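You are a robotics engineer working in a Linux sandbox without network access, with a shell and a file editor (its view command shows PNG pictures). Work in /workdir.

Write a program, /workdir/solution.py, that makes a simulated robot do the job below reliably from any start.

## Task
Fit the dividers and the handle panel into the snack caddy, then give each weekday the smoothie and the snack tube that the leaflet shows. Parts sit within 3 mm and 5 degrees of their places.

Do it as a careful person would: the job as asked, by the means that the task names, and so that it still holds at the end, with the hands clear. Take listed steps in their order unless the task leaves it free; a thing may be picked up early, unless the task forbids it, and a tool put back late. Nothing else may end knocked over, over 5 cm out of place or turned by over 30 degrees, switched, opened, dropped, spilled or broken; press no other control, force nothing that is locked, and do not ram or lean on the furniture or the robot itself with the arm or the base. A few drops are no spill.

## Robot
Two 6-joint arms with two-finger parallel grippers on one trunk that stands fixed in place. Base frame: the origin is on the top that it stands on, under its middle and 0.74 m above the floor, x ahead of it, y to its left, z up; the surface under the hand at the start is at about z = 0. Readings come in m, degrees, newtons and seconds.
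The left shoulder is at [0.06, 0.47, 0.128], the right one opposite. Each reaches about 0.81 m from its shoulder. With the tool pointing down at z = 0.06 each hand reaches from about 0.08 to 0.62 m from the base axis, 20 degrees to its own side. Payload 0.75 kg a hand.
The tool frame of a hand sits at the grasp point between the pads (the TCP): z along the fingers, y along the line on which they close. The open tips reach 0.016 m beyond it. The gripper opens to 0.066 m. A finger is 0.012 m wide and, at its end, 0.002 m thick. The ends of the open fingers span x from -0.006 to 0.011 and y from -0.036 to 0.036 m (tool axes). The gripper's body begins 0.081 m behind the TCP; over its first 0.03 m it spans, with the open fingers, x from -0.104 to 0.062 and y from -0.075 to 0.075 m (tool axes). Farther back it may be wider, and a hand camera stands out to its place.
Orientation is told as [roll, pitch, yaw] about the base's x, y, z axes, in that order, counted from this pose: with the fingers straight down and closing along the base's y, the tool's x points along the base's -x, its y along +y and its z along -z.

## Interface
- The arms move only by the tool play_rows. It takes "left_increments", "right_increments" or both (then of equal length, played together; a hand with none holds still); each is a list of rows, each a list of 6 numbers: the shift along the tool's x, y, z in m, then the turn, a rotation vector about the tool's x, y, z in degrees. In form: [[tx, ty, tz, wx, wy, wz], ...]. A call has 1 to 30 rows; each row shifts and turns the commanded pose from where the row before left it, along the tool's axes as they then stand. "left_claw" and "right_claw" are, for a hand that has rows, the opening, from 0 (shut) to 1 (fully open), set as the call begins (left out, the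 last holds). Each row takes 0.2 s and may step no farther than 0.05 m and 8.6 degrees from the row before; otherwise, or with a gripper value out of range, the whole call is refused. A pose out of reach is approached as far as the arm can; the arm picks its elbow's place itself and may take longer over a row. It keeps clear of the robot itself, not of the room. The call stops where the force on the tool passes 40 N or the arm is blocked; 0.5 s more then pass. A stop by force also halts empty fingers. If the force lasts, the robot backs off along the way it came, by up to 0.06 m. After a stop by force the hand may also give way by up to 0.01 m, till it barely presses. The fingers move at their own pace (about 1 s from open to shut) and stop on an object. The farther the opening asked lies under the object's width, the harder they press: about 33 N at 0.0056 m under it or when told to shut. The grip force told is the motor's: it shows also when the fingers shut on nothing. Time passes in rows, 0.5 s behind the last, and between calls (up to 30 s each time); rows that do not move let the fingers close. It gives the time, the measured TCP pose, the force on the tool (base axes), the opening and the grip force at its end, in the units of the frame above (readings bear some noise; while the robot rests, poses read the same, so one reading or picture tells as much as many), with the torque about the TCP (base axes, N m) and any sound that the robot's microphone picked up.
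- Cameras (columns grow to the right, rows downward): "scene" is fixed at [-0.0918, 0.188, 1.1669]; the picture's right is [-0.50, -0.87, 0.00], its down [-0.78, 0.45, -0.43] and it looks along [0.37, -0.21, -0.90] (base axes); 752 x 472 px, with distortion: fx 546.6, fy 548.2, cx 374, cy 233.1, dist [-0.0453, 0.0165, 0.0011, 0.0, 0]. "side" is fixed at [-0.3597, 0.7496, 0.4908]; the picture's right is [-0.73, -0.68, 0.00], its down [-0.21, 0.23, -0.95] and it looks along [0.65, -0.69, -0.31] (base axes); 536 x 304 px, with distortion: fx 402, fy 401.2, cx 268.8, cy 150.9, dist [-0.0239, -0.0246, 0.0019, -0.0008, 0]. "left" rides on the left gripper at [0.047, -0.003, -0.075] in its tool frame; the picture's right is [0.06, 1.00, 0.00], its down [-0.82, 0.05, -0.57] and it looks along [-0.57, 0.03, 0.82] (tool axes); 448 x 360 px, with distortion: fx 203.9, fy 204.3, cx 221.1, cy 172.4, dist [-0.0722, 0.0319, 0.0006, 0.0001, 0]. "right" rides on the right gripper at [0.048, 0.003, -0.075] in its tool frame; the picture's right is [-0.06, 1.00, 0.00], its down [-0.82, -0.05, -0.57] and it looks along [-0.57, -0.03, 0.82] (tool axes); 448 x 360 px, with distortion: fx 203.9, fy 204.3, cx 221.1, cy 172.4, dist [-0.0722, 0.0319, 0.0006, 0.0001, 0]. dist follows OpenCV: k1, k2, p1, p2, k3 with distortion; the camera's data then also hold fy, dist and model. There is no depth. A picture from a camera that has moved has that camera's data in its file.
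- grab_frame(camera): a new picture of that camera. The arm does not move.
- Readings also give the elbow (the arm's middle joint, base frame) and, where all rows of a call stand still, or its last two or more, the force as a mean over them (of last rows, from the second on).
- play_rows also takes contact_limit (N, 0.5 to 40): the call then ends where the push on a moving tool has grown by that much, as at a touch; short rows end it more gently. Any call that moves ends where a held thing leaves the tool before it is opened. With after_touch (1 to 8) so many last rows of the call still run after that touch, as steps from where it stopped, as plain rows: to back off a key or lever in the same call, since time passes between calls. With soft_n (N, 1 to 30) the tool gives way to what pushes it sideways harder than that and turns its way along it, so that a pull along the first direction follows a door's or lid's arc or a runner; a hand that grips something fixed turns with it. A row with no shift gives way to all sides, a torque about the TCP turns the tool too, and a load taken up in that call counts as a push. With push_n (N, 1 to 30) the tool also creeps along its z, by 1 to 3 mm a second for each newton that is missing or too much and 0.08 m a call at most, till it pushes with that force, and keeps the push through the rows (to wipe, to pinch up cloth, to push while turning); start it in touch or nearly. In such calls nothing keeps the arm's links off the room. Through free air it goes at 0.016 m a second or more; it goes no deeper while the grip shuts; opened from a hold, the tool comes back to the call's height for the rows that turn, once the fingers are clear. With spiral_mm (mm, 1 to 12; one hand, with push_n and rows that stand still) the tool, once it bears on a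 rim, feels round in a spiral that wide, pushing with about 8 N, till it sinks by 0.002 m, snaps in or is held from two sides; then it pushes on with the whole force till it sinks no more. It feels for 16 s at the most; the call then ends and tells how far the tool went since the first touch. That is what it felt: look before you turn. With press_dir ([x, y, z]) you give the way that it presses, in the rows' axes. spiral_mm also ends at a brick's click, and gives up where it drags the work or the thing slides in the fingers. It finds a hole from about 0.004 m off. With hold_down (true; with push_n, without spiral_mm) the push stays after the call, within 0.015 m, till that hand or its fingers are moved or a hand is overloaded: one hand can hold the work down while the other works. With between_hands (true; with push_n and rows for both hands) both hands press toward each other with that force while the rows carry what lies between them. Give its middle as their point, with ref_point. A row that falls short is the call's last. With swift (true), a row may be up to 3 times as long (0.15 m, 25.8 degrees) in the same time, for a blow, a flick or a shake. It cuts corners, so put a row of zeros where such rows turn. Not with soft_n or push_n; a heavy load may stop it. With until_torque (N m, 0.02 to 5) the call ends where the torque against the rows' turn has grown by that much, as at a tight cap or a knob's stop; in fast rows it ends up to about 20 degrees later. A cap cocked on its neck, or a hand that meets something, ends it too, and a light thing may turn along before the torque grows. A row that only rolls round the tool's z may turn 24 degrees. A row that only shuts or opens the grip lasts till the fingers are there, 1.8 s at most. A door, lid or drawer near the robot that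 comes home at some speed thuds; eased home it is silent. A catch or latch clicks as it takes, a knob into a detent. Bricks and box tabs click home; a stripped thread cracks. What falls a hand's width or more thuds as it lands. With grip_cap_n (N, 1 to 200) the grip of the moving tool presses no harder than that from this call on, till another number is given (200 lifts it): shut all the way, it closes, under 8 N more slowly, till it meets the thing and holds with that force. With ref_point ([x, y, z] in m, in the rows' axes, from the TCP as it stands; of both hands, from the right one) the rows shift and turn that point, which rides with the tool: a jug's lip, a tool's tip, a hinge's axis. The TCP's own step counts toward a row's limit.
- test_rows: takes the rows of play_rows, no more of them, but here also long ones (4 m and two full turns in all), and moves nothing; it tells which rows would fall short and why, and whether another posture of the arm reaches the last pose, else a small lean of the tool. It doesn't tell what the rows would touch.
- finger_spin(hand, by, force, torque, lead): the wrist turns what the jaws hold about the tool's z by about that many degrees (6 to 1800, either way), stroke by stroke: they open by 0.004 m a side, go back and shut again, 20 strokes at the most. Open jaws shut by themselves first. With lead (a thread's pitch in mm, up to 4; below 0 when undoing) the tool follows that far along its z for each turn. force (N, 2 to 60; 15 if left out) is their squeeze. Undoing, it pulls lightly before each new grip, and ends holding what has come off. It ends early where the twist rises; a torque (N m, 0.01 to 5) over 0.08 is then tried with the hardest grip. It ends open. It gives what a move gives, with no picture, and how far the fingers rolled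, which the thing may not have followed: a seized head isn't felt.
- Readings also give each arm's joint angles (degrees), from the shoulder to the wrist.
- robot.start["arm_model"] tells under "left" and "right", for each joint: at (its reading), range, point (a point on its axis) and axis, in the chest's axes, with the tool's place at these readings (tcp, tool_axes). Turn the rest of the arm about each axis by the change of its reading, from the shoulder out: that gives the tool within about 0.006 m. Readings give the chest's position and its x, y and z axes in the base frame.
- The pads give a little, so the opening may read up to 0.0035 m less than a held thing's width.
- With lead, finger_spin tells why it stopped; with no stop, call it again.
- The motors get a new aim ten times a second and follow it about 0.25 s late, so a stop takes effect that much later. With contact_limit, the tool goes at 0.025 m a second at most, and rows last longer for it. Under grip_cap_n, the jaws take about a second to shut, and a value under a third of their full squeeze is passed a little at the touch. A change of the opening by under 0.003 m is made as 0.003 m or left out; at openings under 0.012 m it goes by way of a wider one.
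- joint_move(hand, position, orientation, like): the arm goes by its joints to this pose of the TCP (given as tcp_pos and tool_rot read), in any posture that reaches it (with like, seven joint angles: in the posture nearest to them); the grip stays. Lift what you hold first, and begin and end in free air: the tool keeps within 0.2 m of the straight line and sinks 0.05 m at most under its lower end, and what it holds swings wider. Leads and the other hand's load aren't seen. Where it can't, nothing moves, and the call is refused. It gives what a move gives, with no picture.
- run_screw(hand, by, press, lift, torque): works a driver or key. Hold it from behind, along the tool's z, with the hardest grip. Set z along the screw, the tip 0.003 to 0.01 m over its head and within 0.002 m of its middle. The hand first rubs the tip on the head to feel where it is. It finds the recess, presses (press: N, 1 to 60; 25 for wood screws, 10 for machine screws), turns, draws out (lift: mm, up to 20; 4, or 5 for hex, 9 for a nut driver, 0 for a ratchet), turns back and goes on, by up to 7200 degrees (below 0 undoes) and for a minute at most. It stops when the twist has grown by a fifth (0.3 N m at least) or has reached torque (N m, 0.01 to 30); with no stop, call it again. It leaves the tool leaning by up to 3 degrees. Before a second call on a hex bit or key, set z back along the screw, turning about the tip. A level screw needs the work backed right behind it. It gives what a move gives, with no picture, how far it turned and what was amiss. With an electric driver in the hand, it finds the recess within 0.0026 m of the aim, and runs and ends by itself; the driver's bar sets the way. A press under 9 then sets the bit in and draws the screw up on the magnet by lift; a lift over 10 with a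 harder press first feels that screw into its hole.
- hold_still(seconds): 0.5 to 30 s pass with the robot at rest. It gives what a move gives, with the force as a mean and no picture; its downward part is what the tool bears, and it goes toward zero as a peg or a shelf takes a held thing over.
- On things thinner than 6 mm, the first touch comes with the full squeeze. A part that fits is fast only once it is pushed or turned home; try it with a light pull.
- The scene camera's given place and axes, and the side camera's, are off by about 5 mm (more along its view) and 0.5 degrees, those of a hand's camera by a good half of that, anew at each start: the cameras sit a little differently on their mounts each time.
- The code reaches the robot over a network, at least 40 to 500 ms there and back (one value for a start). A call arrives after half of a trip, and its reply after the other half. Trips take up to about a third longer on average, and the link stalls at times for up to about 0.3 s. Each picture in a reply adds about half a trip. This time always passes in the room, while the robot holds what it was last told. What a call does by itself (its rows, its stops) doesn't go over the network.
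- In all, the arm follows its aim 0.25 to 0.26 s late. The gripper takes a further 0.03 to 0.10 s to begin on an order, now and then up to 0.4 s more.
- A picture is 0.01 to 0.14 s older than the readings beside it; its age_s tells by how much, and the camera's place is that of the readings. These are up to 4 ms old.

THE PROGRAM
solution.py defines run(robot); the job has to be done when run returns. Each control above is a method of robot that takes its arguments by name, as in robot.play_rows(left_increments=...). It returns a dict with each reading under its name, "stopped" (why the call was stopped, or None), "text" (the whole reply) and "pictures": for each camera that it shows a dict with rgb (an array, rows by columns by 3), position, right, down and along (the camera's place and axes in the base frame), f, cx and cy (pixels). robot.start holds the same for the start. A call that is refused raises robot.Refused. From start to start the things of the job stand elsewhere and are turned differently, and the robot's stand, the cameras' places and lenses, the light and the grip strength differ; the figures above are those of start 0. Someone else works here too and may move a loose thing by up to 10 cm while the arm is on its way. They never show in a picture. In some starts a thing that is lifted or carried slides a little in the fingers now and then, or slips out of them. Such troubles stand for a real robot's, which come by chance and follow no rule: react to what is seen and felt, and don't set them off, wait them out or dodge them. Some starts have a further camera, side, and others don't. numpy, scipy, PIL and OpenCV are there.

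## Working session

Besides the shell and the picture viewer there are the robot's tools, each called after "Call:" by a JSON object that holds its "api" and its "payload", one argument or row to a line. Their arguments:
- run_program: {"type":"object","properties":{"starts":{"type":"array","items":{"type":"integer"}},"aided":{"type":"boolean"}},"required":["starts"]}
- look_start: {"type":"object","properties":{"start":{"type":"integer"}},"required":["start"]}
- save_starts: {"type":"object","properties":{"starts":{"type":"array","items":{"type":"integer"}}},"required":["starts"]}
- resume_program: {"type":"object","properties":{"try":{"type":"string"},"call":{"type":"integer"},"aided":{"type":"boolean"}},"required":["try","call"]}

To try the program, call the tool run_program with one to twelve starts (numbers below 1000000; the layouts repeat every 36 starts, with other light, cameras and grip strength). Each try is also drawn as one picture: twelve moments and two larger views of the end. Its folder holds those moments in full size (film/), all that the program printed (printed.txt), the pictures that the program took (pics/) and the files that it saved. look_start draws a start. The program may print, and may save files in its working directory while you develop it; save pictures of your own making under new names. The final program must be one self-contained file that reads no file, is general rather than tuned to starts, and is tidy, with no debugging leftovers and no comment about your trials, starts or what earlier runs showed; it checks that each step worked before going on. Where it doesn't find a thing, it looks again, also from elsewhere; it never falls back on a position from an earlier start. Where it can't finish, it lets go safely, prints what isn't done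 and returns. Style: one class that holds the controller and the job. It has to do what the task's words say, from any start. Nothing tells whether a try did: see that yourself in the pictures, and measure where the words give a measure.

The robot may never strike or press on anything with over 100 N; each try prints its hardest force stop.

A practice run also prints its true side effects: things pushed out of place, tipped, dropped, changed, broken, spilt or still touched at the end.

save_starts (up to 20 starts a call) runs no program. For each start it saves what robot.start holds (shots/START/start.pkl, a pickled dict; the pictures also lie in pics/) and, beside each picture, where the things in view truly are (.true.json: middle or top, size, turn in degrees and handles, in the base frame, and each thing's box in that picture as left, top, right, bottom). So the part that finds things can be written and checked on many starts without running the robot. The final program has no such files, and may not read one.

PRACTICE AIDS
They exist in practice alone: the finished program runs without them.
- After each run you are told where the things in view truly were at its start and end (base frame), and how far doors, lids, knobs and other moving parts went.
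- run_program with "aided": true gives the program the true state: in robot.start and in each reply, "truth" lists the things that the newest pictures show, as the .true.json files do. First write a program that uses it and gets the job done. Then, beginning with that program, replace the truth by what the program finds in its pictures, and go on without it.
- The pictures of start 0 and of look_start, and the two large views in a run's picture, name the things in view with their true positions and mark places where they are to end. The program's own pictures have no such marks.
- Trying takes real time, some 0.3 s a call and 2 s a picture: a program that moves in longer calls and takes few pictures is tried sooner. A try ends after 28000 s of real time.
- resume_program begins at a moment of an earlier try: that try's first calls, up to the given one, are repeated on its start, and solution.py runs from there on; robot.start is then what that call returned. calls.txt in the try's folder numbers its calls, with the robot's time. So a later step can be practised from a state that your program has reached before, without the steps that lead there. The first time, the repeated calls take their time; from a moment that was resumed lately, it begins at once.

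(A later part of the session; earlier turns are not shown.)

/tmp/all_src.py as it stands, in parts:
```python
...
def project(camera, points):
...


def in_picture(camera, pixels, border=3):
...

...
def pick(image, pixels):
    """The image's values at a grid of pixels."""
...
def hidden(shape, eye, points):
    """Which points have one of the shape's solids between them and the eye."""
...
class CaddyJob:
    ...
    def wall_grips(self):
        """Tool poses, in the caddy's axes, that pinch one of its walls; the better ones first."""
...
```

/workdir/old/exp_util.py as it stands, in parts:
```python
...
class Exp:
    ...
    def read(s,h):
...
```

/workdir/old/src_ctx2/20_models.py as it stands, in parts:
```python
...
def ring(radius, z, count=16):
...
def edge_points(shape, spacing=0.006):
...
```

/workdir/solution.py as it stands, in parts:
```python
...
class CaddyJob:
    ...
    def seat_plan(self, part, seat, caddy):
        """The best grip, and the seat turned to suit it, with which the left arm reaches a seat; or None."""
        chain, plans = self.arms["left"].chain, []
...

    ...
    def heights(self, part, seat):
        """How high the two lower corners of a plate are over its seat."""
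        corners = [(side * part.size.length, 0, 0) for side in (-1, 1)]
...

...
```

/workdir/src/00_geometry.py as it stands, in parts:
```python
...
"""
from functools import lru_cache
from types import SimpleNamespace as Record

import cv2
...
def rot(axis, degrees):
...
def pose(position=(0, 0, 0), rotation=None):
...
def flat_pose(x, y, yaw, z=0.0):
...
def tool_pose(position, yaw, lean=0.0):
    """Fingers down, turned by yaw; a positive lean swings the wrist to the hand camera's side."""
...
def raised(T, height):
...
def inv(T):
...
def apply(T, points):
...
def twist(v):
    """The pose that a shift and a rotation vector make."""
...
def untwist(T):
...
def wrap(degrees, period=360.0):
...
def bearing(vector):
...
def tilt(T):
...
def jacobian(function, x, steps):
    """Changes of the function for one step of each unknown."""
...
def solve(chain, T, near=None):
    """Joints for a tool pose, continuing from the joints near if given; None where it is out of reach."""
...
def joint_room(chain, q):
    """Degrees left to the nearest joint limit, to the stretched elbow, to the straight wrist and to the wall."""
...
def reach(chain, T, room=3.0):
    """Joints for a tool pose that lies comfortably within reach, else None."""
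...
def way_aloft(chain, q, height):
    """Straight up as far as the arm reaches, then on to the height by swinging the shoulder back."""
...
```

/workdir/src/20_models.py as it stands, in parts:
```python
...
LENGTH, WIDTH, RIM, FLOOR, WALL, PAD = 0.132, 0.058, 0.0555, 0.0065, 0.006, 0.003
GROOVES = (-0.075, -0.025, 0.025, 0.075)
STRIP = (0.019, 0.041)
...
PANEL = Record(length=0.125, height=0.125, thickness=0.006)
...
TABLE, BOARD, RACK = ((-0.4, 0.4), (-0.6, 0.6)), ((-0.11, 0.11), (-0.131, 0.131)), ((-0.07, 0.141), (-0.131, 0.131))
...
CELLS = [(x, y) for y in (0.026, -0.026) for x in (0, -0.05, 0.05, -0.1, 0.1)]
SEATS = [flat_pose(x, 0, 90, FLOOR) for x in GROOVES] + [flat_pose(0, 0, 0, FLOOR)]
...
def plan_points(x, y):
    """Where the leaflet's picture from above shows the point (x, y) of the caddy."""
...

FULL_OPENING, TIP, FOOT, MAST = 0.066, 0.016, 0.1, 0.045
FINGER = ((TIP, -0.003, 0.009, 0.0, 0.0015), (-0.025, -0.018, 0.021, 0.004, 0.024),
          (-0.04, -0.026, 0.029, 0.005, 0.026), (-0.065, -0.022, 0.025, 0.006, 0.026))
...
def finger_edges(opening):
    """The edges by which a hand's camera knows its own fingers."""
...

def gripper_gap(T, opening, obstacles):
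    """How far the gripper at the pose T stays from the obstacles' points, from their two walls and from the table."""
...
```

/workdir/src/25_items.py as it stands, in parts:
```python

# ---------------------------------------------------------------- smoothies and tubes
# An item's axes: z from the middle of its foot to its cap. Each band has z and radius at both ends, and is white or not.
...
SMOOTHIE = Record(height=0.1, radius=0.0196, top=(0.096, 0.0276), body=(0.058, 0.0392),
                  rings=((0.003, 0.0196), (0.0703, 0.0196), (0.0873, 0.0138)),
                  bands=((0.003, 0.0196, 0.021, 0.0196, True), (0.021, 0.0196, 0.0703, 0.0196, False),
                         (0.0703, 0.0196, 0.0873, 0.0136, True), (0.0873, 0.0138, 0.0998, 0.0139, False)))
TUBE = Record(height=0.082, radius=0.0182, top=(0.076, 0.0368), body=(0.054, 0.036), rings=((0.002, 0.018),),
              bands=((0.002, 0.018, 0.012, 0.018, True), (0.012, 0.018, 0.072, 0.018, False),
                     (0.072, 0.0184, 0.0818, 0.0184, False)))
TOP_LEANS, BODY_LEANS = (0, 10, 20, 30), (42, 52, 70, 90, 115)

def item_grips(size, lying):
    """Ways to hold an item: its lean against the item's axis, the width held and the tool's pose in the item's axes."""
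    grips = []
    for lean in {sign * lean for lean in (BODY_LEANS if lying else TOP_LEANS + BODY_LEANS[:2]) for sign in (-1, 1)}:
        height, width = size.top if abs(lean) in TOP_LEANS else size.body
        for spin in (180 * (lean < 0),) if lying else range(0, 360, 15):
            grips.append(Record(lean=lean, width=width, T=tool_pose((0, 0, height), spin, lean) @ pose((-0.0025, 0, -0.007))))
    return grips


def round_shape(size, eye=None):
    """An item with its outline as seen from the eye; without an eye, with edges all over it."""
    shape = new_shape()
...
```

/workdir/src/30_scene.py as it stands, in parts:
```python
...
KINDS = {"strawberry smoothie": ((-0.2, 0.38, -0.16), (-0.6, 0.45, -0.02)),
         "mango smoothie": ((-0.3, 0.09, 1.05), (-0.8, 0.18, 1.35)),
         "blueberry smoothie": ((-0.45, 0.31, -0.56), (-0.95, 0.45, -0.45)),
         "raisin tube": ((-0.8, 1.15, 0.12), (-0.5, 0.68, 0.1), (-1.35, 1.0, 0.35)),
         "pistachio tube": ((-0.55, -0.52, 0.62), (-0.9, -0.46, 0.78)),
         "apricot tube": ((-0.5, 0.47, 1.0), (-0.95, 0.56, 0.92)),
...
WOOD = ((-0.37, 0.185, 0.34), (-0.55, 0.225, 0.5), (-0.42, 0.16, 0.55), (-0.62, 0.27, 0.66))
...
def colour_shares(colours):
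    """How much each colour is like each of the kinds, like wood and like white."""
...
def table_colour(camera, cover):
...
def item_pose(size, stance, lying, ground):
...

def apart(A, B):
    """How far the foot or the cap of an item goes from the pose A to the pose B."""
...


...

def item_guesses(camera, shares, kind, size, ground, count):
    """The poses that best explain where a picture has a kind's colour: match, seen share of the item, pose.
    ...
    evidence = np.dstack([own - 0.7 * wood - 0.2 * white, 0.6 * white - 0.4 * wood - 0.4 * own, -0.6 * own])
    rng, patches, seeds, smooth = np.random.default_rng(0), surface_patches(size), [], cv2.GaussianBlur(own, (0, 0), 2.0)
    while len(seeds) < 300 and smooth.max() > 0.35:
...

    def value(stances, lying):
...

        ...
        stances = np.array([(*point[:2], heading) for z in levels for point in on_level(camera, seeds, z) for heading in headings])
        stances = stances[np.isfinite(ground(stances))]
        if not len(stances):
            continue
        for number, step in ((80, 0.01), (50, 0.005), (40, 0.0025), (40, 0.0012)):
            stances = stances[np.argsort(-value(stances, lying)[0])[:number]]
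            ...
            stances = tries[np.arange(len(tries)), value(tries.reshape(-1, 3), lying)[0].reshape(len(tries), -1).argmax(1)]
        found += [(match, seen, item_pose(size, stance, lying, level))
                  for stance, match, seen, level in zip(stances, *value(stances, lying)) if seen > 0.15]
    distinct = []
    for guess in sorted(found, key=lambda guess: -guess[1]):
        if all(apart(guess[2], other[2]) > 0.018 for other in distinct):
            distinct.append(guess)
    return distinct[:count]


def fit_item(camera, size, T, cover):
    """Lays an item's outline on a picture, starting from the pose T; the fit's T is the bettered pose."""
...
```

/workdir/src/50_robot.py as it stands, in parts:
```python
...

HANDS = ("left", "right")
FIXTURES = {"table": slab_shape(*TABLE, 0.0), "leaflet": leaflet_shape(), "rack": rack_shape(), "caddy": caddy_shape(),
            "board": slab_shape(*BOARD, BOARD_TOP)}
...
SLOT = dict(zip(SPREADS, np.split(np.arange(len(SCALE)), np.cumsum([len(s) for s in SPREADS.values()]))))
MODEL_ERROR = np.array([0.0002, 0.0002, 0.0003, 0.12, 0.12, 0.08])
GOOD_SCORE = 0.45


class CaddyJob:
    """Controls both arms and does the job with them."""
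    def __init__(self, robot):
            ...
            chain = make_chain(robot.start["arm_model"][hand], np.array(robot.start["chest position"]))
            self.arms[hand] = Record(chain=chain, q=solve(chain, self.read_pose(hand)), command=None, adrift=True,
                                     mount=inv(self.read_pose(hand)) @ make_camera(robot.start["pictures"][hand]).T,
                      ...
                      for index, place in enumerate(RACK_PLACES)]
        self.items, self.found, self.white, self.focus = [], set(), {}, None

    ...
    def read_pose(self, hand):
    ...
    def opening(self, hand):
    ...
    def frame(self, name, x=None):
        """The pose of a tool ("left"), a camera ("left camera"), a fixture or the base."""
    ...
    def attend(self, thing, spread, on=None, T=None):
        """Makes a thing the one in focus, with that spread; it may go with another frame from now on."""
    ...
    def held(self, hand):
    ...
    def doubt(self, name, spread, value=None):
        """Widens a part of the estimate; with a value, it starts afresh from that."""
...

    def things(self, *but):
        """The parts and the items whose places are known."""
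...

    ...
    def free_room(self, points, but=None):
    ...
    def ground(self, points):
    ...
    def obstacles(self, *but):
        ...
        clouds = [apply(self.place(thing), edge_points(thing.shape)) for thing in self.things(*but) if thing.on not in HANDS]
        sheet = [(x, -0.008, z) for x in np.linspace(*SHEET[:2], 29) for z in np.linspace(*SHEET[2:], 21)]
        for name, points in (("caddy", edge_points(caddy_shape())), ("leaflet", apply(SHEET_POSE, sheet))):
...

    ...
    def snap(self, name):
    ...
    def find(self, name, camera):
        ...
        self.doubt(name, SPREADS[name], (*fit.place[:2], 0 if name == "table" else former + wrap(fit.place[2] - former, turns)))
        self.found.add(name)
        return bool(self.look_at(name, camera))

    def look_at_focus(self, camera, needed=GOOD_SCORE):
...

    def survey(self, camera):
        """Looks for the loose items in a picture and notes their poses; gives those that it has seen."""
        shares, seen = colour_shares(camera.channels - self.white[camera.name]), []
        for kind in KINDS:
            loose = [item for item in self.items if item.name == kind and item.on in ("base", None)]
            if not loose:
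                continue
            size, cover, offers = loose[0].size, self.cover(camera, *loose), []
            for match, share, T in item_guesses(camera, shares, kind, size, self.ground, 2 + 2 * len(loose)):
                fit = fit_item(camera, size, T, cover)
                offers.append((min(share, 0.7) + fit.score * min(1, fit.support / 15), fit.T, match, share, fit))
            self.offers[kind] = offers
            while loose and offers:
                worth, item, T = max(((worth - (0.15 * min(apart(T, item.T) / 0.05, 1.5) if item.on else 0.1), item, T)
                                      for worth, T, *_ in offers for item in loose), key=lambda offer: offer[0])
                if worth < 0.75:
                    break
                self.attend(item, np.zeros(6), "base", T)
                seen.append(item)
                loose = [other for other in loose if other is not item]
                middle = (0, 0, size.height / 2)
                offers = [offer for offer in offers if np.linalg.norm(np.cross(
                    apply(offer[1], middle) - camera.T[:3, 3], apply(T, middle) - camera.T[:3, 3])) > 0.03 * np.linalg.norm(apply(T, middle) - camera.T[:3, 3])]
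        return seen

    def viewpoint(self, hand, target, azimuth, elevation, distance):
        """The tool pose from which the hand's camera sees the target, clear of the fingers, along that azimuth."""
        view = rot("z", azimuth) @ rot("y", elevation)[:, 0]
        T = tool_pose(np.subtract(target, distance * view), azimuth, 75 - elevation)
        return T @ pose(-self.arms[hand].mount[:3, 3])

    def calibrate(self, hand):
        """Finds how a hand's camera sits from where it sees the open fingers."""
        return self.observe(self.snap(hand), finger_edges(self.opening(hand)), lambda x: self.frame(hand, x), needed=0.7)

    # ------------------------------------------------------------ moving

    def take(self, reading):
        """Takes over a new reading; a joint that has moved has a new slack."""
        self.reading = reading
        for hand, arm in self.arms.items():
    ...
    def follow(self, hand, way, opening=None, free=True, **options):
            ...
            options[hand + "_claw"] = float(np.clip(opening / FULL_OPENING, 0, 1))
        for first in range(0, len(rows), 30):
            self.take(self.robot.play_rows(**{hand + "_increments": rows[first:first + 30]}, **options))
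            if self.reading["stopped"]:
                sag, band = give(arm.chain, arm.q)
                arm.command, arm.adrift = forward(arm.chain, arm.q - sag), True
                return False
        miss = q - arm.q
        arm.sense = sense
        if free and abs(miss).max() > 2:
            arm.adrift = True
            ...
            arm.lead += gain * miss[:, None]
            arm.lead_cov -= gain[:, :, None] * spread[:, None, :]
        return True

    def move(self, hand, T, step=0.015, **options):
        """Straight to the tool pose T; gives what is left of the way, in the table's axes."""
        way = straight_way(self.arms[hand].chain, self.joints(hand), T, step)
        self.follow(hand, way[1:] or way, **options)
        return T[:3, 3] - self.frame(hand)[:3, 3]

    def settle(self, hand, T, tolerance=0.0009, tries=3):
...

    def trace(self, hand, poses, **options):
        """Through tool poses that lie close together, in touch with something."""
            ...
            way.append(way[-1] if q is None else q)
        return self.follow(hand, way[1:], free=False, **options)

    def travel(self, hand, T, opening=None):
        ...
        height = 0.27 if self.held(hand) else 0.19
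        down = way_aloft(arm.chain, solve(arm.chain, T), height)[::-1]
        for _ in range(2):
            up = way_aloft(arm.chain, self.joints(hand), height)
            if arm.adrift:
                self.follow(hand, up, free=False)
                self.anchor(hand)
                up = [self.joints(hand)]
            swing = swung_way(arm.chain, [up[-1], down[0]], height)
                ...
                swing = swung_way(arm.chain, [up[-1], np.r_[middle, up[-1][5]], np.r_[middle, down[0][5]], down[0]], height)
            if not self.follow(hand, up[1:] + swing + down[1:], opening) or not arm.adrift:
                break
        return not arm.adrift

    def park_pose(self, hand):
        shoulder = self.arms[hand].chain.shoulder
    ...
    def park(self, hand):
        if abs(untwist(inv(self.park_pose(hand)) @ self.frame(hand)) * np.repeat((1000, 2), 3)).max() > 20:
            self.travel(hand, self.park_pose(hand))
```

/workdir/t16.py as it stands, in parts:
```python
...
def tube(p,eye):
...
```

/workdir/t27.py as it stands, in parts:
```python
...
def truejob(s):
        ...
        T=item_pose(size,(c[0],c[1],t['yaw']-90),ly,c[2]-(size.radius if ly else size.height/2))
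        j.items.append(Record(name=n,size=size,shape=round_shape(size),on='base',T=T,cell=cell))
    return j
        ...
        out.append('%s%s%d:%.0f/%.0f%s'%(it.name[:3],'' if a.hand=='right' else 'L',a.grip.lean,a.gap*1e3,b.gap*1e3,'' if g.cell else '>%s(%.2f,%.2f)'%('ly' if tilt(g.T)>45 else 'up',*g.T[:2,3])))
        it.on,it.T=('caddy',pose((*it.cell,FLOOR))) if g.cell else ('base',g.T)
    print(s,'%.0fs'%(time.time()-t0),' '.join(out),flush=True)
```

View /workdir/v/a.png

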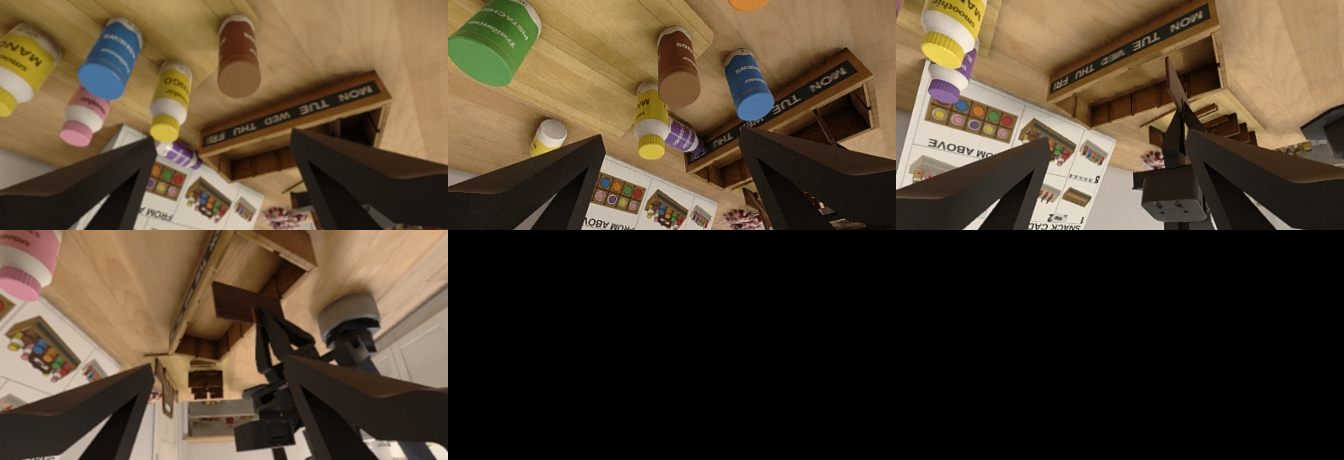

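```bash
cd /workdir; python3 - <<'E'
def sub(f,a,b,n=1):
    s=open(f).read(); assert a in s,(f,a); open(f,'w').write(s.replace(a,b) if n==0 else s.replace(a,b,n))
def cut(f,a,b,new):
    s=open(f).read(); i=s.index(a); k=s.index(b,i) if b else len(s); open(f,'w').write(s[:i]+new+s[k:])
cut('src/25_items.py','def item_grips','def round_shape','''def item_grips(size, lying):
    """Ways to hold an item: the lean against its axis, the spin about it, the width held and the unspun tool pose."""
    grips = []
    for lean in {sign * lean for lean in (BODY_LEANS if lying else TOP_LEANS + BODY_LEANS[:2]) for sign in (-1, 1)}:
        height, width = size.top if abs(lean) in TOP_LEANS else size.body
        T = tool_pose((0, 0, height), 0, lean) @ inv(PADS)
        spins = 180 * (lean < 0) + np.array([0, -15, 15]) if lying else range(0, 360, 15)
        grips += [Record(lean=lean, spin=flat_pose(0, 0, spin), width=width, T=T) for spin in spins]
    return grips


''')
sub('src/20_models.py','FULL_OPENING, TIP, FOOT, MAST = 0.066, 0.016, 0.1, 0.045\n','FULL_OPENING, TIP, FOOT, MAST, PADS = 0.066, 0.016, 0.1, 0.045, pose((0.0025, 0, 0.007))\n')
s='src/30_scene.py'
cut(s,'def item_guesses','    rng, patches','''def kind_evidence(shares, kind):
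    own, wood, white = shares[..., list(KINDS).index(kind)], shares[..., -2], shares[..., -1]
    return own, np.dstack([own - 0.7 * wood - 0.2 * white, 0.6 * white - 0.4 * wood - 0.4 * own, -0.6 * own])


def item_guesses(camera, shares, kind, size, ground, cover, count):
    """The poses that best explain where a picture has a kind's colour, each with the share of it that is seen.
    ground(stances) gives the heights on which things would rest there, nan where none can be."""
    own, evidence = kind_evidence(shares, kind)
''')
sub(s,'''        stances = stances[np.isfinite(ground(stances))]
''','''        stances = stances[np.isfinite(ground(stances))]
        tops = np.c_[stances[:, :2], np.full(len(stances), 0.035 if lying else 0.075)]
        stances = stances[~hidden(cover, np.zeros(3), apply(inv(camera.T), tops))]
''')
sub(s,'''        found += [(match, seen, item_pose(size, stance, lying, level))
                  for stance, match, seen, level in zip(stances, *value(stances, lying)) if seen > 0.15]
    distinct = []
    for guess in sorted(found, key=lambda guess: -guess[1]):
        if all(apart(guess[2], other[2]) > 0.018 for other in distinct):
''','''        found += [(seen, item_pose(size, stance, lying, level))
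                  for stance, _, seen, level in zip(stances, *value(stances, lying)) if seen > 0.15]
    distinct = []
    for guess in sorted(found, key=lambda guess: -guess[0]):
        if all(apart(guess[1], other[1]) > 0.018 for other in distinct):
''')
sub(s,'''def apart(A, B):''','''def level_pose(size, T):
    """The upright or lying pose that is nearest to T."""
    middle, lying = apply(T, (0, 0, size.height / 2)), tilt(T) > 45
    return item_pose(size, (*middle[:2], bearing(T[:, 2])), lying, middle[2] - (size.radius if lying else size.height / 2))


def apart(A, B):''')
r='src/50_robot.py'
sub(r,'''    def things(self, *but):''','''    def loosen(self, spread):
        """The held thing in focus may have slid and turned by that spread about the middle of the pads."""
        T, slot = inv(PADS) @ self.focus.T, SLOT["focus"]
        J = jacobian(lambda v: untwist(inv(T) @ twist(v) @ T), np.zeros(6), spread)
        self.cov[np.ix_(slot, slot)] += J @ J.T

    def things(self, *but):''')
sub(r,'''        self.found.add(name)
''','''        self.found.add(name)
        self.arms["right"].chain.wall = self.x[SLOT["table"]][1] + TABLE[1][0]
''')
cut(r,'    def survey(','    # ------------------------------------------------------------ moving','''    def survey(self, camera):
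        """Looks for the loose items in a picture and notes their poses; gives those that it has seen."""
        shares, eye, seen = colour_shares(camera.channels - self.white[camera.name]), camera.T[:3, 3], []
        for kind in KINDS:
            loose = [item for item in self.items if item.name == kind and item.on in ("base", None)]
            if not loose:
                continue
            size, cover, offers = loose[0].size, self.cover(camera, *loose), []
            for share, T in item_guesses(camera, shares, kind, size, self.ground, cover, 2 + 2 * len(loose)):
                fit = fit_item(camera, size, T, cover)
                ray = apply(fit.T, (0, 0, size.height / 2)) - eye
                offers.append(Record(worth=min(share, 0.7) + fit.score * min(1, fit.support / 15), T=fit.T, ray=ray))
            while loose and offers:
                worth, item, best = max(((offer.worth - self.surprise(item, offer.T), item, offer)
                                         for offer in offers for item in loose), key=lambda choice: choice[0])
                if worth < 0.75:
                    break
                self.attend(item, np.zeros(6), "base", best.T)
                seen.append(item)
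                loose = [other for other in loose if other is not item]
                offers = [offer for offer in offers if np.linalg.norm(np.cross(offer.ray, best.ray)) > 0.03 * np.linalg.norm(best.ray)]
        return seen

    def surprise(self, item, T):
        """What speaks against finding an item in the pose T: that it was elsewhere, or that it was missed there."""
        missed = sum(apart(T, other) < 0.03 for other in item.missed)
        return 0.15 * missed + (min(3 * apart(T, item.T), 0.22) if item.on else 0.15)

    def lookouts(self, hand, target, azimuths, elevation, distance):
        """Takes a hand's camera to places from which it sees the target clear of the fingers, and gives its pictures."""
        arm, obstacles = self.arms[hand], self.obstacles()
        for azimuth in azimuths:
            view = rot("z", azimuth) @ rot("y", elevation)[:, 0]
            T = tool_pose(np.subtract(target, distance * view), azimuth, 75 - elevation) @ pose(-arm.mount[:3, 3])
            if reach(arm.chain, T) is not None and gripper_gap(T, FULL_OPENING, obstacles) > 0.02:
                self.travel(hand, T, FULL_OPENING)
                yield self.snap(hand)

    def hand_views(self, hand):
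        """A hand's pictures of its side of the table."""
        shoulder = self.arms[hand].chain.shoulder
        for azimuth in np.sign(-shoulder[1]) * np.array([35, 70, 0]):
            yield from self.lookouts(hand, shoulder * (1, 1, 0) + 0.38 * rot("z", azimuth)[:, 0], [azimuth], 68, 0.35)

    def views(self):
        """Pictures of the table from ever more places."""
        for hand in HANDS:
            self.park(hand)
        yield self.snap("scene")
        for hand in ("right", "left"):
            for camera in () if self.held(hand) else self.hand_views(hand):
                yield self.snap("scene")
                yield camera
            self.park(hand)

    def seek(self, name):
        if not any(self.find(name, camera) for camera in self.views()):
            raise RuntimeError(f"the {name} is nowhere to be seen")

    def check(self, name, camera):
        """Takes a closer look at a fixture, which may have been nudged."""
        self.doubt(name, (0.001, 0.001, 0.5))
        if not self.look_at(name, camera):
            raise RuntimeError(f"the {name} is not where it was")

''')
cut(r,'''        for first in range(0, len(rows), 30):''','''        miss = q - arm.q''','''        for first in range(0, len(rows), 30):
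            self.take(self.robot.play_rows(**{hand + "_increments": rows[first:first + 30]}, **options))
            if self.reading["stopped"]:
                arm.command, arm.adrift = self.read_pose(hand), True
                raise RuntimeError(f"the {hand} arm has stopped: {self.reading['stopped']}")
        if self.held(hand) and self.opening(hand) < EMPTY:
            raise RuntimeError(f"the {self.held(hand).name} has slipped out")
''')
sub(r,"        arm.sense = sense\n","")
sub(r,"""            arm.lead_cov -= gain[:, :, None] * spread[:, None, :]
        return True
""","""            arm.lead_cov -= gain[:, :, None] * spread[:, None, :]
""")
sub(r,'''        """Straight to the tool pose T; gives what is left of the way, in the table's axes."""
''','''        """Straight to the tool pose T."""
''')
sub(r,'''        return T[:3, 3] - self.frame(hand)[:3, 3]
''','')
sub(r,"GOOD_SCORE = 0.45\n","GOOD_SCORE, EMPTY = 0.45, 0.0012\n")
sub(r,'''    def trace(self''','''    def grasp(self, hand, grip, width, force=200):
        """Shuts the fingers on the thing in focus, in whose axes the tool has the pose grip, and lifts it a little."""
        thing = self.focus
        if not -0.005 < self.grip(hand, 0, force) - width < 0.002 or self.opening(hand) < EMPTY:
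            raise RuntimeError(f"the fingers have missed the {thing.name}")
        askew = untwist(inv(self.frame(hand) @ inv(grip)) @ self.place(thing))
        self.attend(thing, np.zeros(6), hand, inv(grip) @ twist(askew * (1, 0, 1, 0, 1, 0)))
        self.loosen((0.0015, 0.0002, 0.0015, 0.3, 1.5, 0.3))
        self.move(hand, raised(self.frame(hand), 0.03), 0.008, free=False)

    def over(self, hand, T, height):
        """The tool pose that puts the held thing that high over the pose T."""
        return raised(T, height) @ inv(self.place(self.held(hand))) @ self.frame(hand)

    def trace(self''')
sub(r,"        return self.follow(hand, way[1:], free=False, **options)","        self.follow(hand, way[1:], free=False, **options)")
sub(r,'''            if not self.follow(hand, up[1:] + swing + down[1:], opening) or not arm.adrift:
                break
        return not arm.adrift
''','''            self.follow(hand, up[1:] + swing + down[1:], opening)
            if not arm.adrift:
                return
        raise RuntimeError(f"the {hand} arm does not get to its goal")
''')
sub(r,'''        down = way_aloft(arm.chain, solve(arm.chain, T), height)[::-1]
''','''        if reach(arm.chain, T, -3) is None:
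            raise RuntimeError(f"a place is out of the {hand} arm's reach")
        down = way_aloft(arm.chain, solve(arm.chain, T), height)[::-1]
''')
sub(r,'''        if abs(untwist(inv(self.park_pose(hand)) @ self.frame(hand)) * np.repeat((1000, 2), 3)).max() > 20:''',
'''        way = untwist(inv(self.park_pose(hand)) @ self.frame(hand))
        if self.arms[hand].adrift or abs(way[:3]).max() > 0.02 or abs(way[3:]).max() > 10:''')
sub(r,'''            if arm.adrift:
                self.follow(hand, up, free=False)
''','''            if arm.adrift:
                if len(up) > 1:
                    self.follow(hand, up, free=False)
''')
sub(r,"command=None, adrift=True,","command=self.read_pose(hand), adrift=True,")
sub(r,"(x, -0.008, z)","(x, -0.006, z)")
sub(r,"self.items, self.found, self.white, self.focus = [], set(), {}, None","self.items, self.found, self.white, self.focus, self.home = [], set(), {}, None, None")
E
cat > src/60_parts.py <<'E'

    # ------------------------------------------------------------ moving the caddy

    def bring_caddy(self, suits):
        """Slides the caddy, if need be, to the place nearest to its own that suits(place, with a margin or not)."""
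        shifts = np.array([(x, y, yaw) for x in np.arange(-10, 6) * 0.015 for y in np.arange(-4, 11) * 0.015
                           for yaw in np.arange(-9, 10) * 10.0])
        places = self.home + shifts[np.argsort(np.linalg.norm(shifts * (1, 1, 0.0015), axis=1))]
        for _ in range(3):
            if suits(self.x[SLOT["caddy"]], False):
                return
            points = np.vstack([self.obstacles("caddy", *self.contents()).points] + [
                apply(self.frame(name), edge_points(FIXTURES[name])) for name in self.found & {"rack", "board"}])
            points = points[points[:, 2] < RIM]
            if not any(self.way_is_free(place, points) and suits(place, True) and self.slide_caddy(place) for place in places):
                break
        raise RuntimeError("the caddy cannot be brought to a suitable place")

    def contents(self):
        return [thing for thing in self.things() if thing.on == "caddy"]

    def way_is_free(self, goal, points):
        gaps = [(abs(apply(inv(flat_pose(*place)), points)[:, :2]) - (LENGTH, WIDTH)).max(1).min()
                for place in np.linspace(self.x[SLOT["caddy"]], goal, 7)]
        return min(gaps[1:]) > min(gaps[0] - 0.002, 0.008)

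    def slide_caddy(self, goal):
        """Pinches a wall and slides the caddy to the goal (x, y, yaw); False if no hand can."""
        stations = [flat_pose(*place) for place in np.linspace(self.x[SLOT["caddy"]], goal, 7)]
        inside, outside = self.obstacles("caddy"), self.obstacles("caddy", *self.contents())
        for grip in wall_grips():
            for hand, arm in self.arms.items():
                way = [reach(arm.chain, T @ grip, 5) for T in (raised(stations[0], 0.05), *stations)]
                if (not self.held(hand) and all(q is not None for q in way) and abs(np.diff(way, axis=0)).max() < 60
                        and gripper_gap(stations[0] @ grip, 0.028, inside) > 0.003
                        and all(gripper_gap(T @ grip, 0.028, outside) > 0.005 for T in stations)):
                    self.drag(hand, grip, goal)
                    return True
        return False

    def drag(self, hand, grip, goal):
        self.park(OTHER[hand])
        self.travel(hand, raised(self.frame("caddy") @ grip, 0.05), 0.028)
        self.check("caddy", self.snap(hand))
        self.settle(hand, raised(self.frame("caddy") @ grip, 0.035), 0.0015)
        self.move(hand, self.frame("caddy") @ grip)
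        if self.grip(hand, 0) < WALL - 0.002:
            raise RuntimeError("the fingers have missed the caddy's wall")
        start = self.x[SLOT["caddy"]]
        count = int(np.linalg.norm((goal - start) / (0.008, 0.008, 3))) + 2
        self.trace(hand, [flat_pose(*place) @ grip for place in np.linspace(start, goal, count)[1:]])
        T = self.frame(hand) @ inv(grip)
        self.doubt("caddy", (0.005, 0.005, 4), (*T[:2, 3], goal[2] + wrap(bearing(T[:, 0]) - goal[2])))
        self.grip(hand, 0.028)
        self.move(hand, raised(self.frame(hand), 0.05))
        self.check("caddy", self.snap(hand))

    # ------------------------------------------------------------ dividers and panel

    def assemble(self):
        for part in self.parts:
            if part.on == "caddy":
                continue
            self.bring_caddy(self.suits_assembly)
            seat = self.free_seats(part)[0]
            grip, seat = self.seat_plan(part, seat, self.frame("caddy"), 3)
            self.post_observer(self.frame("caddy") @ seat)
            if part.on != "left":
                self.pick_plate(part, grip)
            self.seat_plate(part, seat)

    def free_seats(self, part):
        """The seats that are left for a part, those far from the right hand's camera first."""
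        taken = [other.T[0, 3] for other in self.contents()]
        seats = SEATS[4:] if part.size is PANEL else [seat for seat in SEATS[:4] if all(abs(seat[0, 3] - x) > 0.01 for x in taken)]
        return sorted(seats, key=lambda seat: -np.linalg.norm((self.frame("caddy") @ seat)[:3, 3] - self.arms["right"].chain.shoulder))

    def seat_plan(self, part, seat, caddy, room):
        """The best grip, and the seat turned to suit it, with which the left arm reaches a seat; or None."""
        plans = []
        for grip in [part.grip] if part.on == "left" else plate_grips(part.size):
            for turned in (seat, seat @ flat_pose(0, 0, 180)):
                ends = [solve(self.arms["left"].chain, raised(caddy @ turned @ grip, height)) for height in (0, RIM + 0.01)]
                least = min(joint_room(self.arms["left"].chain, q) for q in ends)
                if least > room:
                    plans.append((min(least, 25) - 0.5 * (180 - tilt(grip)), grip, turned))
        return max(plans, key=lambda plan: plan[0])[1:] if plans else None

    def suits_assembly(self, place, margin):
        """Whether the left arm reaches all seats that are left, and has room there."""
        caddy, tools = flat_pose(*place), []
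        for part in [part for part in self.parts if part.on != "caddy"][:1] + self.parts[4:]:
            for seat in self.free_seats(part):
                plan = self.seat_plan(part, seat, caddy, 14 if margin else 4)
                if not plan:
                    return False
                tools.append(caddy @ plan[1] @ plan[0])
        obstacles = self.obstacles("caddy", *self.parts)
        return all(gripper_gap(T, 0.02, obstacles) > (0.008 if margin else 0.002) for T in tools)

    def post_observer(self, seat):
        """Puts the right hand's camera where it sees the face of a plate in that seat."""
        target, normal = seat[:3, 3] + (0, 0, 0.06), bearing(seat[:, 1])
        ahead = bearing(target - self.arms["right"].chain.shoulder)
        azimuths = sorted(ahead + np.arange(-60, 61, 10), key=lambda a: abs(abs(wrap(a - normal, 180)) - 35) + 0.3 * abs(a - ahead))
        for elevation, distance in ((38, 0.3), (50, 0.3)):
            for camera in self.lookouts("right", target, azimuths, elevation, distance):
                return self.check("caddy", camera)
        raise RuntimeError("there is no room to watch the caddy")

    def pick_plate(self, part, grip):
        chain, obstacles = self.arms["left"].chain, self.obstacles(part)
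        turns = [T for T in (self.place(part), self.place(part) @ flat_pose(0, 0, 180)) if reach(chain, T @ grip) is not None]
        if not turns:
            raise RuntimeError(f"a {part.name} is out of reach")
        best = max(turns, key=lambda T: gripper_gap(T @ grip, 0.025, obstacles))
        self.attend(part, np.zeros(6), T=inv(self.frame(part.on)) @ best)
        self.travel("left", raised(self.place(part) @ grip, 0.05), 0.025)
        self.check("rack", self.snap("left"))
        self.settle("left", raised(self.place(part) @ grip, 0.03), 0.002)
        self.check("rack", self.snap("left"))
        self.move("left", self.place(part) @ grip)
        self.settle("left", self.place(part) @ grip, 0.0012)
        part.grip = grip
        self.grasp("left", grip, part.size.thickness)

    def watch(self, hands):
        """Looks at the caddy and at the held thing; gives whether that was seen."""
        self.loosen((0.002, 0.0001, 0.002, 0.1, 3, 0.1))
        self.doubt("caddy", (0.001, 0.001, 0.5))
        cameras = [self.snap(hand) for hand in hands]
        if not any([self.look_at("caddy", camera) for camera in cameras]):
            raise RuntimeError("the caddy is not where it was")
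        return any([self.look_at_focus(camera) for camera in cameras])

    def heights(self, part, seat):
        """How high the two lower corners of a plate are over its seat."""
        corners = [(side * part.size.length, 0, 0) for side in (-1, 1)]
        return apply(inv(self.frame("caddy") @ seat) @ self.place(part), corners)[:, 2]

    def lower_plate(self, part, seat, start, end, rounds, sway):
        """Lowers the held plate over its seat while it circles and twists a little, so that it does not bind."""
        poses = []
        for share in np.linspace(0, 1, 8 * rounds + 1)[1:]:
            angle, size = 2 * np.pi * rounds * share, sway * min(1, 4 * (1 - share))
            wobble = flat_pose(size * np.cos(angle), size * np.sin(angle), np.degrees(size * np.sin(1.5 * angle) / part.size.length))
            poses.append(self.over("left", self.frame("caddy") @ seat @ wobble, start + share * (end - start)))
        self.trace("left", poses)

    def seat_plate(self, part, seat):
        self.attend(part, np.zeros(6)) if self.focus is not part else None
        self.travel("left", self.over("left", self.frame("caddy") @ seat, DEPTH + 0.014))
        for sway in (0.0005, 0.0012, 0.0018, 0.0024, 0.003):
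            for height in (0.005, 0.004):
                self.watch(("right", "left"))
                self.settle("left", self.over("left", self.frame("caddy") @ seat, DEPTH + height))
            self.lower_plate(part, seat, DEPTH + 0.001, DEPTH - 0.009, 2, sway)
            if self.watch(["right"]) and self.heights(part, seat).max() < DEPTH - 0.0045:
                break
            self.move("left", raised(self.frame("left"), 0.014), free=False)
        else:
            raise RuntimeError(f"a {part.name} does not enter its grooves")
        self.move("left", self.over("left", self.frame("caddy") @ seat, -0.002), 0.004, free=False)
        for _ in range(3):
            if self.watch(["right"]) and self.heights(part, seat).max() < 0.0025:
                break
            self.lower_plate(part, seat, self.heights(part, seat).mean(), -0.004, 2, 0.0012)
        else:
            raise RuntimeError(f"a {part.name} does not go down in its grooves")
        self.attend(part, np.zeros(6), "caddy", seat)
        self.grip("left", 0.02)
        self.move("left", raised(self.frame("left"), 0.05))
E
cat > src/70_filling.py <<'E'

    # ------------------------------------------------------------ planning the items' moves

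    def stand(self, item, T, least_gap, cell=False):
        """A pose in which an item may rest, with the best hold there for each hand and lean."""
        lying, obstacles, holds = tilt(T) > 45, self.obstacles(item), {}
        obstacles.points = obstacles.points[np.linalg.norm(obstacles.points[:, :2] - T[:2, 3], axis=1) < 0.3]
        for grip in item_grips(item.size, lying):
            tool = T @ grip.spin @ grip.T
            for hand, arm in self.arms.items() if not cell or abs(grip.lean) in TOP_LEANS else ():
                q = reach(arm.chain, tool, 4)
                if q is None or reach(arm.chain, raised(tool, DEPTH + 0.01 if cell else 0.03)) is None:
                    continue
                for play in (0.005,) if cell else (0.017, 0.009):
                    gap = gripper_gap(tool, grip.width + play, obstacles)
                    if gap > 0.005:
                        break
                worth = (min(gap * 1000, 10) + 200 * play + 0.15 * min(joint_room(arm.chain, q), 20) - 0.04 * (180 - tilt(tool))
                         - 8 * abs(tool[2, 1]) * lying - 0.005 * abs(q[5]) - 0.02 * abs(q[3]))
                if gap > least_gap - 0.002 * cell and worth > getattr(holds.get((hand, grip.lean)), "worth", -np.inf):
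                    holds[hand, grip.lean] = Record(hand=hand, grip=grip, opening=grip.width + play, worth=worth, gap=gap)
        return Record(T=T, cell=cell, holds=holds)

    def cell_pose(self, item):
        return self.frame("caddy") @ pose((*item.cell, FLOOR))

    def spare_poses(self, item):
        """Free and even places where an item can be put down on its way: before the right arm and between the arms."""
        grid = np.array([(x, y, 0) for x in np.arange(0.05, 0.55, 0.01) for y in np.arange(-0.5, 0.5, 0.01)])
        room = np.minimum(self.free_room(grid), abs(self.outside("board", *BOARD, grid)) + 0.008)
        for other in self.things(item):
            for point in apply(self.place(other), np.outer((0, 0.5, 1), (0, 0, other.size.height))):
                room = np.minimum(room, np.linalg.norm(grid[:, :2] - point[:2], axis=1) - 0.025)
        poses, shoulder = [], self.arms["right"].chain.shoulder
        for lying, needed, middle in ((False, 0.045, shoulder + (0.27, 0.15, 0)), (True, 0.065, shoulder + (0.27, 0.15, 0)),
                                      (False, 0.045, (0.15, 0, 0)), (True, 0.065, (0.15, 0, 0))):
            free, spots = grid[room > needed], []
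            for spot in free[np.argsort(np.linalg.norm(free - middle, axis=1))]:
                if len(spots) < (3 if lying else 5) and all(np.linalg.norm(spot - other) > 0.06 for other in spots):
                    spots.append(spot)
            poses += [item_pose(item.size, (*spot[:2], heading), lying, self.ground(spot[None])[0])
                      for spot in spots for heading in (range(0, 360, 45) if lying else (0,))]
        return poses

    def next_move(self, item, most, least_gap):
        """The first of the fewest moves, up to most, that bring an item into its cell: hold to pick, hold to put, goal."""
        def moves(start, goal):
            return [(hold, goal.holds[key], goal) for key, hold in start.holds.items() if key in goal.holds]

        if item.on in HANDS:
            here = Record(holds={(item.on, item.hold.grip.lean): item.hold})
        else:
            here = self.stand(item, level_pose(item.size, self.place(item)), least_gap)
        goals, spare = [self.stand(item, self.cell_pose(item), least_gap, True)], None
        for count in range(1, most + 1):
            found = [move for goal in goals for move in moves(here, goal)]
            if found:
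                return max(found, key=lambda move: min(move[0].worth, move[1].worth) + 0.3 * (move[0].worth + move[1].worth))
            if count < most and here.holds:
                spare = spare or [self.stand(item, T, 0.003) for T in self.spare_poses(item)]
                goals = [stand for stand in spare if any(moves(stand, goal) for goal in goals)]
        return None

    def choose_move(self):
        """The item to go on with, and its move; easy ones come first, as they make room for the others."""
        loose = [item for item in self.items if item.on in HANDS] or [item for item in self.items if item.on == "base"]
        loose.sort(key=lambda item: (len(item.missed), not item.moved))
        for most, least_gap in ((1, 0.003), (4, 0.003), (4, -0.005)):
            for item in loose:
                move = self.next_move(item, 4 if item.moved else most, least_gap)
                if move:
                    return item, move
        return None, None

    # ------------------------------------------------------------ filling

    def fill(self):
        self.look_around()
        for _ in range(5 * len(self.items)):
            if all(item.on == "caddy" for item in self.items):
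                return
            item, move = self.choose_move()
            if not item:
                if not any(self.survey(camera) and self.choose_move()[0] for camera in self.views()):
                    raise RuntimeError("the items that are left are out of sight or out of reach")
            elif item.on in HANDS or self.pick_item(item, move[0]):
                self.put_item(item, *move[1:])
        raise RuntimeError("the items do not stay where they are put")

    def look_around(self):
        self.survey(next(self.views()))

    def pick_item(self, item, hold):
        """Picks an item up; False if a closer look calls for another plan."""
        hand = hold.hand
        self.park(OTHER[hand])
        before = level_pose(item.size, self.place(item))
        self.travel(hand, raised(before @ hold.grip.spin @ hold.grip.T, 0.06), hold.opening)
        camera = self.snap(hand)
        if not any(other is item for other in self.survey(camera)):
            item.on = None
            item.missed.append(before)
            raise RuntimeError(f"a {item.name} is not where it was")
        T = level_pose(item.size, self.place(item))
        better = self.stand(item, T, min(hold.gap - 0.003, 0.001)).holds.get((hand, hold.grip.lean))
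        if apart(T, before) > 0.025 or not better:
            return False
        item.hold = hold = hold if gripper_gap(T @ hold.grip.spin @ hold.grip.T, hold.opening, self.obstacles(item)) > min(
            better.gap, 0.006) - 0.001 else better
        self.attend(item, (0.004, 0.004, 0.004, 3 if tilt(T) > 45 else 0.3, 0.3, 0.01), T=T)
        self.look_at_focus(camera)
        self.travel(hand, raised(self.place(item) @ hold.grip.spin @ hold.grip.T, 0.04), hold.opening) if hold is better else \
            self.move(hand, raised(self.place(item) @ hold.grip.spin @ hold.grip.T, 0.03), opening=hold.opening)
        if not self.look_at_focus(self.snap(hand)):
            raise RuntimeError(f"a {item.name} is not where it was")
        self.attend(item, np.zeros(6), T=level_pose(item.size, self.place(item)) @ hold.grip.spin)
        tool = self.place(item) @ hold.grip.T
        self.settle(hand, raised(tool, 0.024), 0.0015)
        self.move(hand, tool, 0.008)
        self.settle(hand, tool, 0.0012)
        self.grasp(hand, hold.grip.T, hold.grip.width, GENTLE)
        item.moved = True
        return True

    def put_item(self, item, hold, goal):
        hand = hold.hand
        if self.focus is not item:
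            self.attend(item, np.zeros(6))
        if goal.cell:
            self.insert_item(item, hand, hold.grip.spin)
            on, T = "caddy", pose((*item.cell, FLOOR))
        else:
            on, T = "base", goal.T
            self.travel(hand, self.over(hand, T @ hold.grip.spin, 0.03))
            self.loosen((0.002, 0.0001, 0.002, 0.1, 5, 0.1))
            self.look_at_focus(self.snap(hand))
            self.move(hand, self.over(hand, T @ hold.grip.spin, 0.012))
            self.move(hand, self.over(hand, T @ hold.grip.spin, -0.001), 0.004, free=False)
        self.attend(item, np.zeros(6), on, T)
        self.grip(hand, hold.opening, GENTLE)
        self.move(hand, raised(self.frame(hand), 0.05), 0.01)

    def insert_item(self, item, hand, spin):
        """Lowers the held item into its cell."""
        def tool(height):
            return self.over(hand, self.cell_pose(item) @ spin, height)

        def foot():
            return (inv(self.cell_pose(item)) @ self.place(item))[:3, 3]

        self.travel(hand, tool(DEPTH + 0.015))
        for _ in range(4):
            for height in (0.007, 0.006):
                self.watch([hand])
                self.settle(hand, tool(DEPTH + height), 0.0012)
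            self.move(hand, tool(DEPTH - 0.014), 0.004, free=False)
            if self.watch([hand]) and foot()[2] < DEPTH - 0.007:
                self.move(hand, tool(0.008), 0.008, free=False)
                self.move(hand, tool(0.0), 0.004, free=False)
                return
            self.move(hand, raised(self.frame(hand), 0.02), free=False)
        raise RuntimeError(f"a {item.name} does not enter its cell")
E
cat > src/80_job.py <<'E'

    # ------------------------------------------------------------ the job

    def get_ready(self):
        """Learns where the fixtures stand, how the cameras sit and how they see colours."""
        self.find("table", self.snap("scene"))
        for name in FIXTURES:
            self.seek(name)
        self.home = self.x[SLOT["caddy"]].copy()
        for name in ("scene", *HANDS):
            camera = self.snap(name)
            self.white[camera.name] = table_colour(camera, self.cover(camera)) - np.float32(WOOD[0])
            if name in HANDS and not any(self.observe(view, finger_edges(self.opening(name)), lambda x: self.frame(name, x), needed=0.7)
                                         for view in chained([camera], self.hand_views(name))):
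                raise RuntimeError(f"the {name} camera does not see its fingers")

    def read_leaflet(self):
        """Reads from the leaflet's picture from above what belongs into each cell, till two views agree."""
        target = apply(self.frame("leaflet"), plan_points(np.zeros(1), np.zeros(1)))[0]
        ahead, readings = bearing(self.frame("leaflet")[:, 1]), []
        for elevation in (58, 68):
            for camera in self.lookouts("right", target, ahead + np.array([15, 0, 30, -15, 45]), elevation, 0.23):
                kinds = self.look_at("leaflet", camera) and self.read_plan(camera)
                if kinds in readings:
                    sizes = [SMOOTHIE if "smoothie" in kind else TUBE for kind in kinds]
                    self.items = [Record(name=kind, size=size, shape=round_shape(size), cell=cell, on=None, T=np.eye(4),
                                         missed=[], moved=False) for kind, size, cell in zip(kinds, sizes, CELLS)]
                    return
                readings += [kinds] if kinds else []
        raise RuntimeError("the leaflet cannot be read")

    def read_plan(self, camera):
        """The kinds that a picture of the leaflet shows for the cells; None unless each day has a smoothie and a tube."""
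        spots = np.array(CELLS)[:, None] + np.vstack([ring(0.004, 0, 6), ring(0.008, 0, 12)])[:, :2]
        colours = pick(camera.channels, project(camera, apply(self.frame("leaflet"), plan_points(spots[..., 0], spots[..., 1]))))
        shares = colour_shares(colours - self.white[camera.name])[..., :len(KINDS)].mean(1)
        kinds = [list(KINDS)[index] for index in shares.argmax(1)]
        mixed = all(("smoothie" in back) != ("smoothie" in front) for back, front in zip(kinds[:5], kinds[5:]))
        return kinds if mixed and shares.max(1).min() > 0.2 else None

    def find_front(self):
        """Turns the caddy's axes so that the grey weekday strip is on their front."""
        self.look_around()
        for hand in ("right", "left"):
            x, y, yaw = self.x[SLOT["caddy"]]
            ahead = bearing((x, y) - self.arms[hand].chain.shoulder[:2])
            azimuths = sorted(ahead + np.arange(-75, 76, 15), key=lambda a: abs(wrap(a - yaw - 90, 180)) + 0.5 * abs(a - ahead))
            for camera in self.lookouts(hand, (x, y, 0.03), azimuths[:6], 45, 0.28):
                self.doubt("caddy", (0.003, 0.003, 1))
                self.check("caddy", camera)
                side = np.sign(apply(inv(self.frame("caddy")), camera.T[:3, 3])[1])
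                greyer = self.strip_contrast(camera, side)
                if greyer is not None and abs(greyer - 0.22) > 0.1:
                    if (greyer > 0.22) == (side > 0):
                        self.x[SLOT["caddy"][2]] += 180
                        self.home[2] += 180
                    return
            self.park(hand)
        raise RuntimeError("the caddy's weekday strip is not to be seen")

    def strip_contrast(self, camera, side):
        """How much greyer a long wall is at the strip's height than above and below; None if too little of it shows."""
        points = apply(self.frame("caddy"), [[(x, side * (WIDTH + 0.002), z) for x in np.linspace(-0.115, 0.115, 47)]
                                             for z in (0.01, np.mean(STRIP), 0.048)])
        pixels = project(camera, points)
        covered = hidden(self.cover(camera, "caddy"), np.zeros(3), apply(inv(camera.T), points.reshape(-1, 3)))
        shown = (in_picture(camera, pixels) & ~covered.reshape(3, -1)).all(0)
        below, strip, above = pick(camera.channels, pixels)[:, shown, 1:].sum(2)
        tall = np.linalg.norm(pixels[0] - pixels[2], axis=1)[shown]
        return np.median((below + above) / 2 - strip) if shown.sum() > 15 and np.median(tall) > 8 else None

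    def return_caddy(self):
        self.bring_caddy(lambda place, margin: np.linalg.norm(place[:2] - self.home[:2]) < (0.025 if margin else 0.035)
                         and abs(place[2] - self.home[2]) < (12 if margin else 20))

    def recover(self):
        """Frees the hands of what they do not properly hold, takes them out of the way and looks again."""
        for hand in HANDS:
            if self.held(hand) and self.opening(hand) < EMPTY:
                self.held(hand).on = None
            if not self.held(hand):
                self.grip(hand, self.opening(hand) + 0.008)
        for name in ("caddy", "rack"):
            self.seek(name)

    def persist(self, step, tries):
        for attempt in range(tries):
            try:
                if attempt:
                    self.recover()
                return step()
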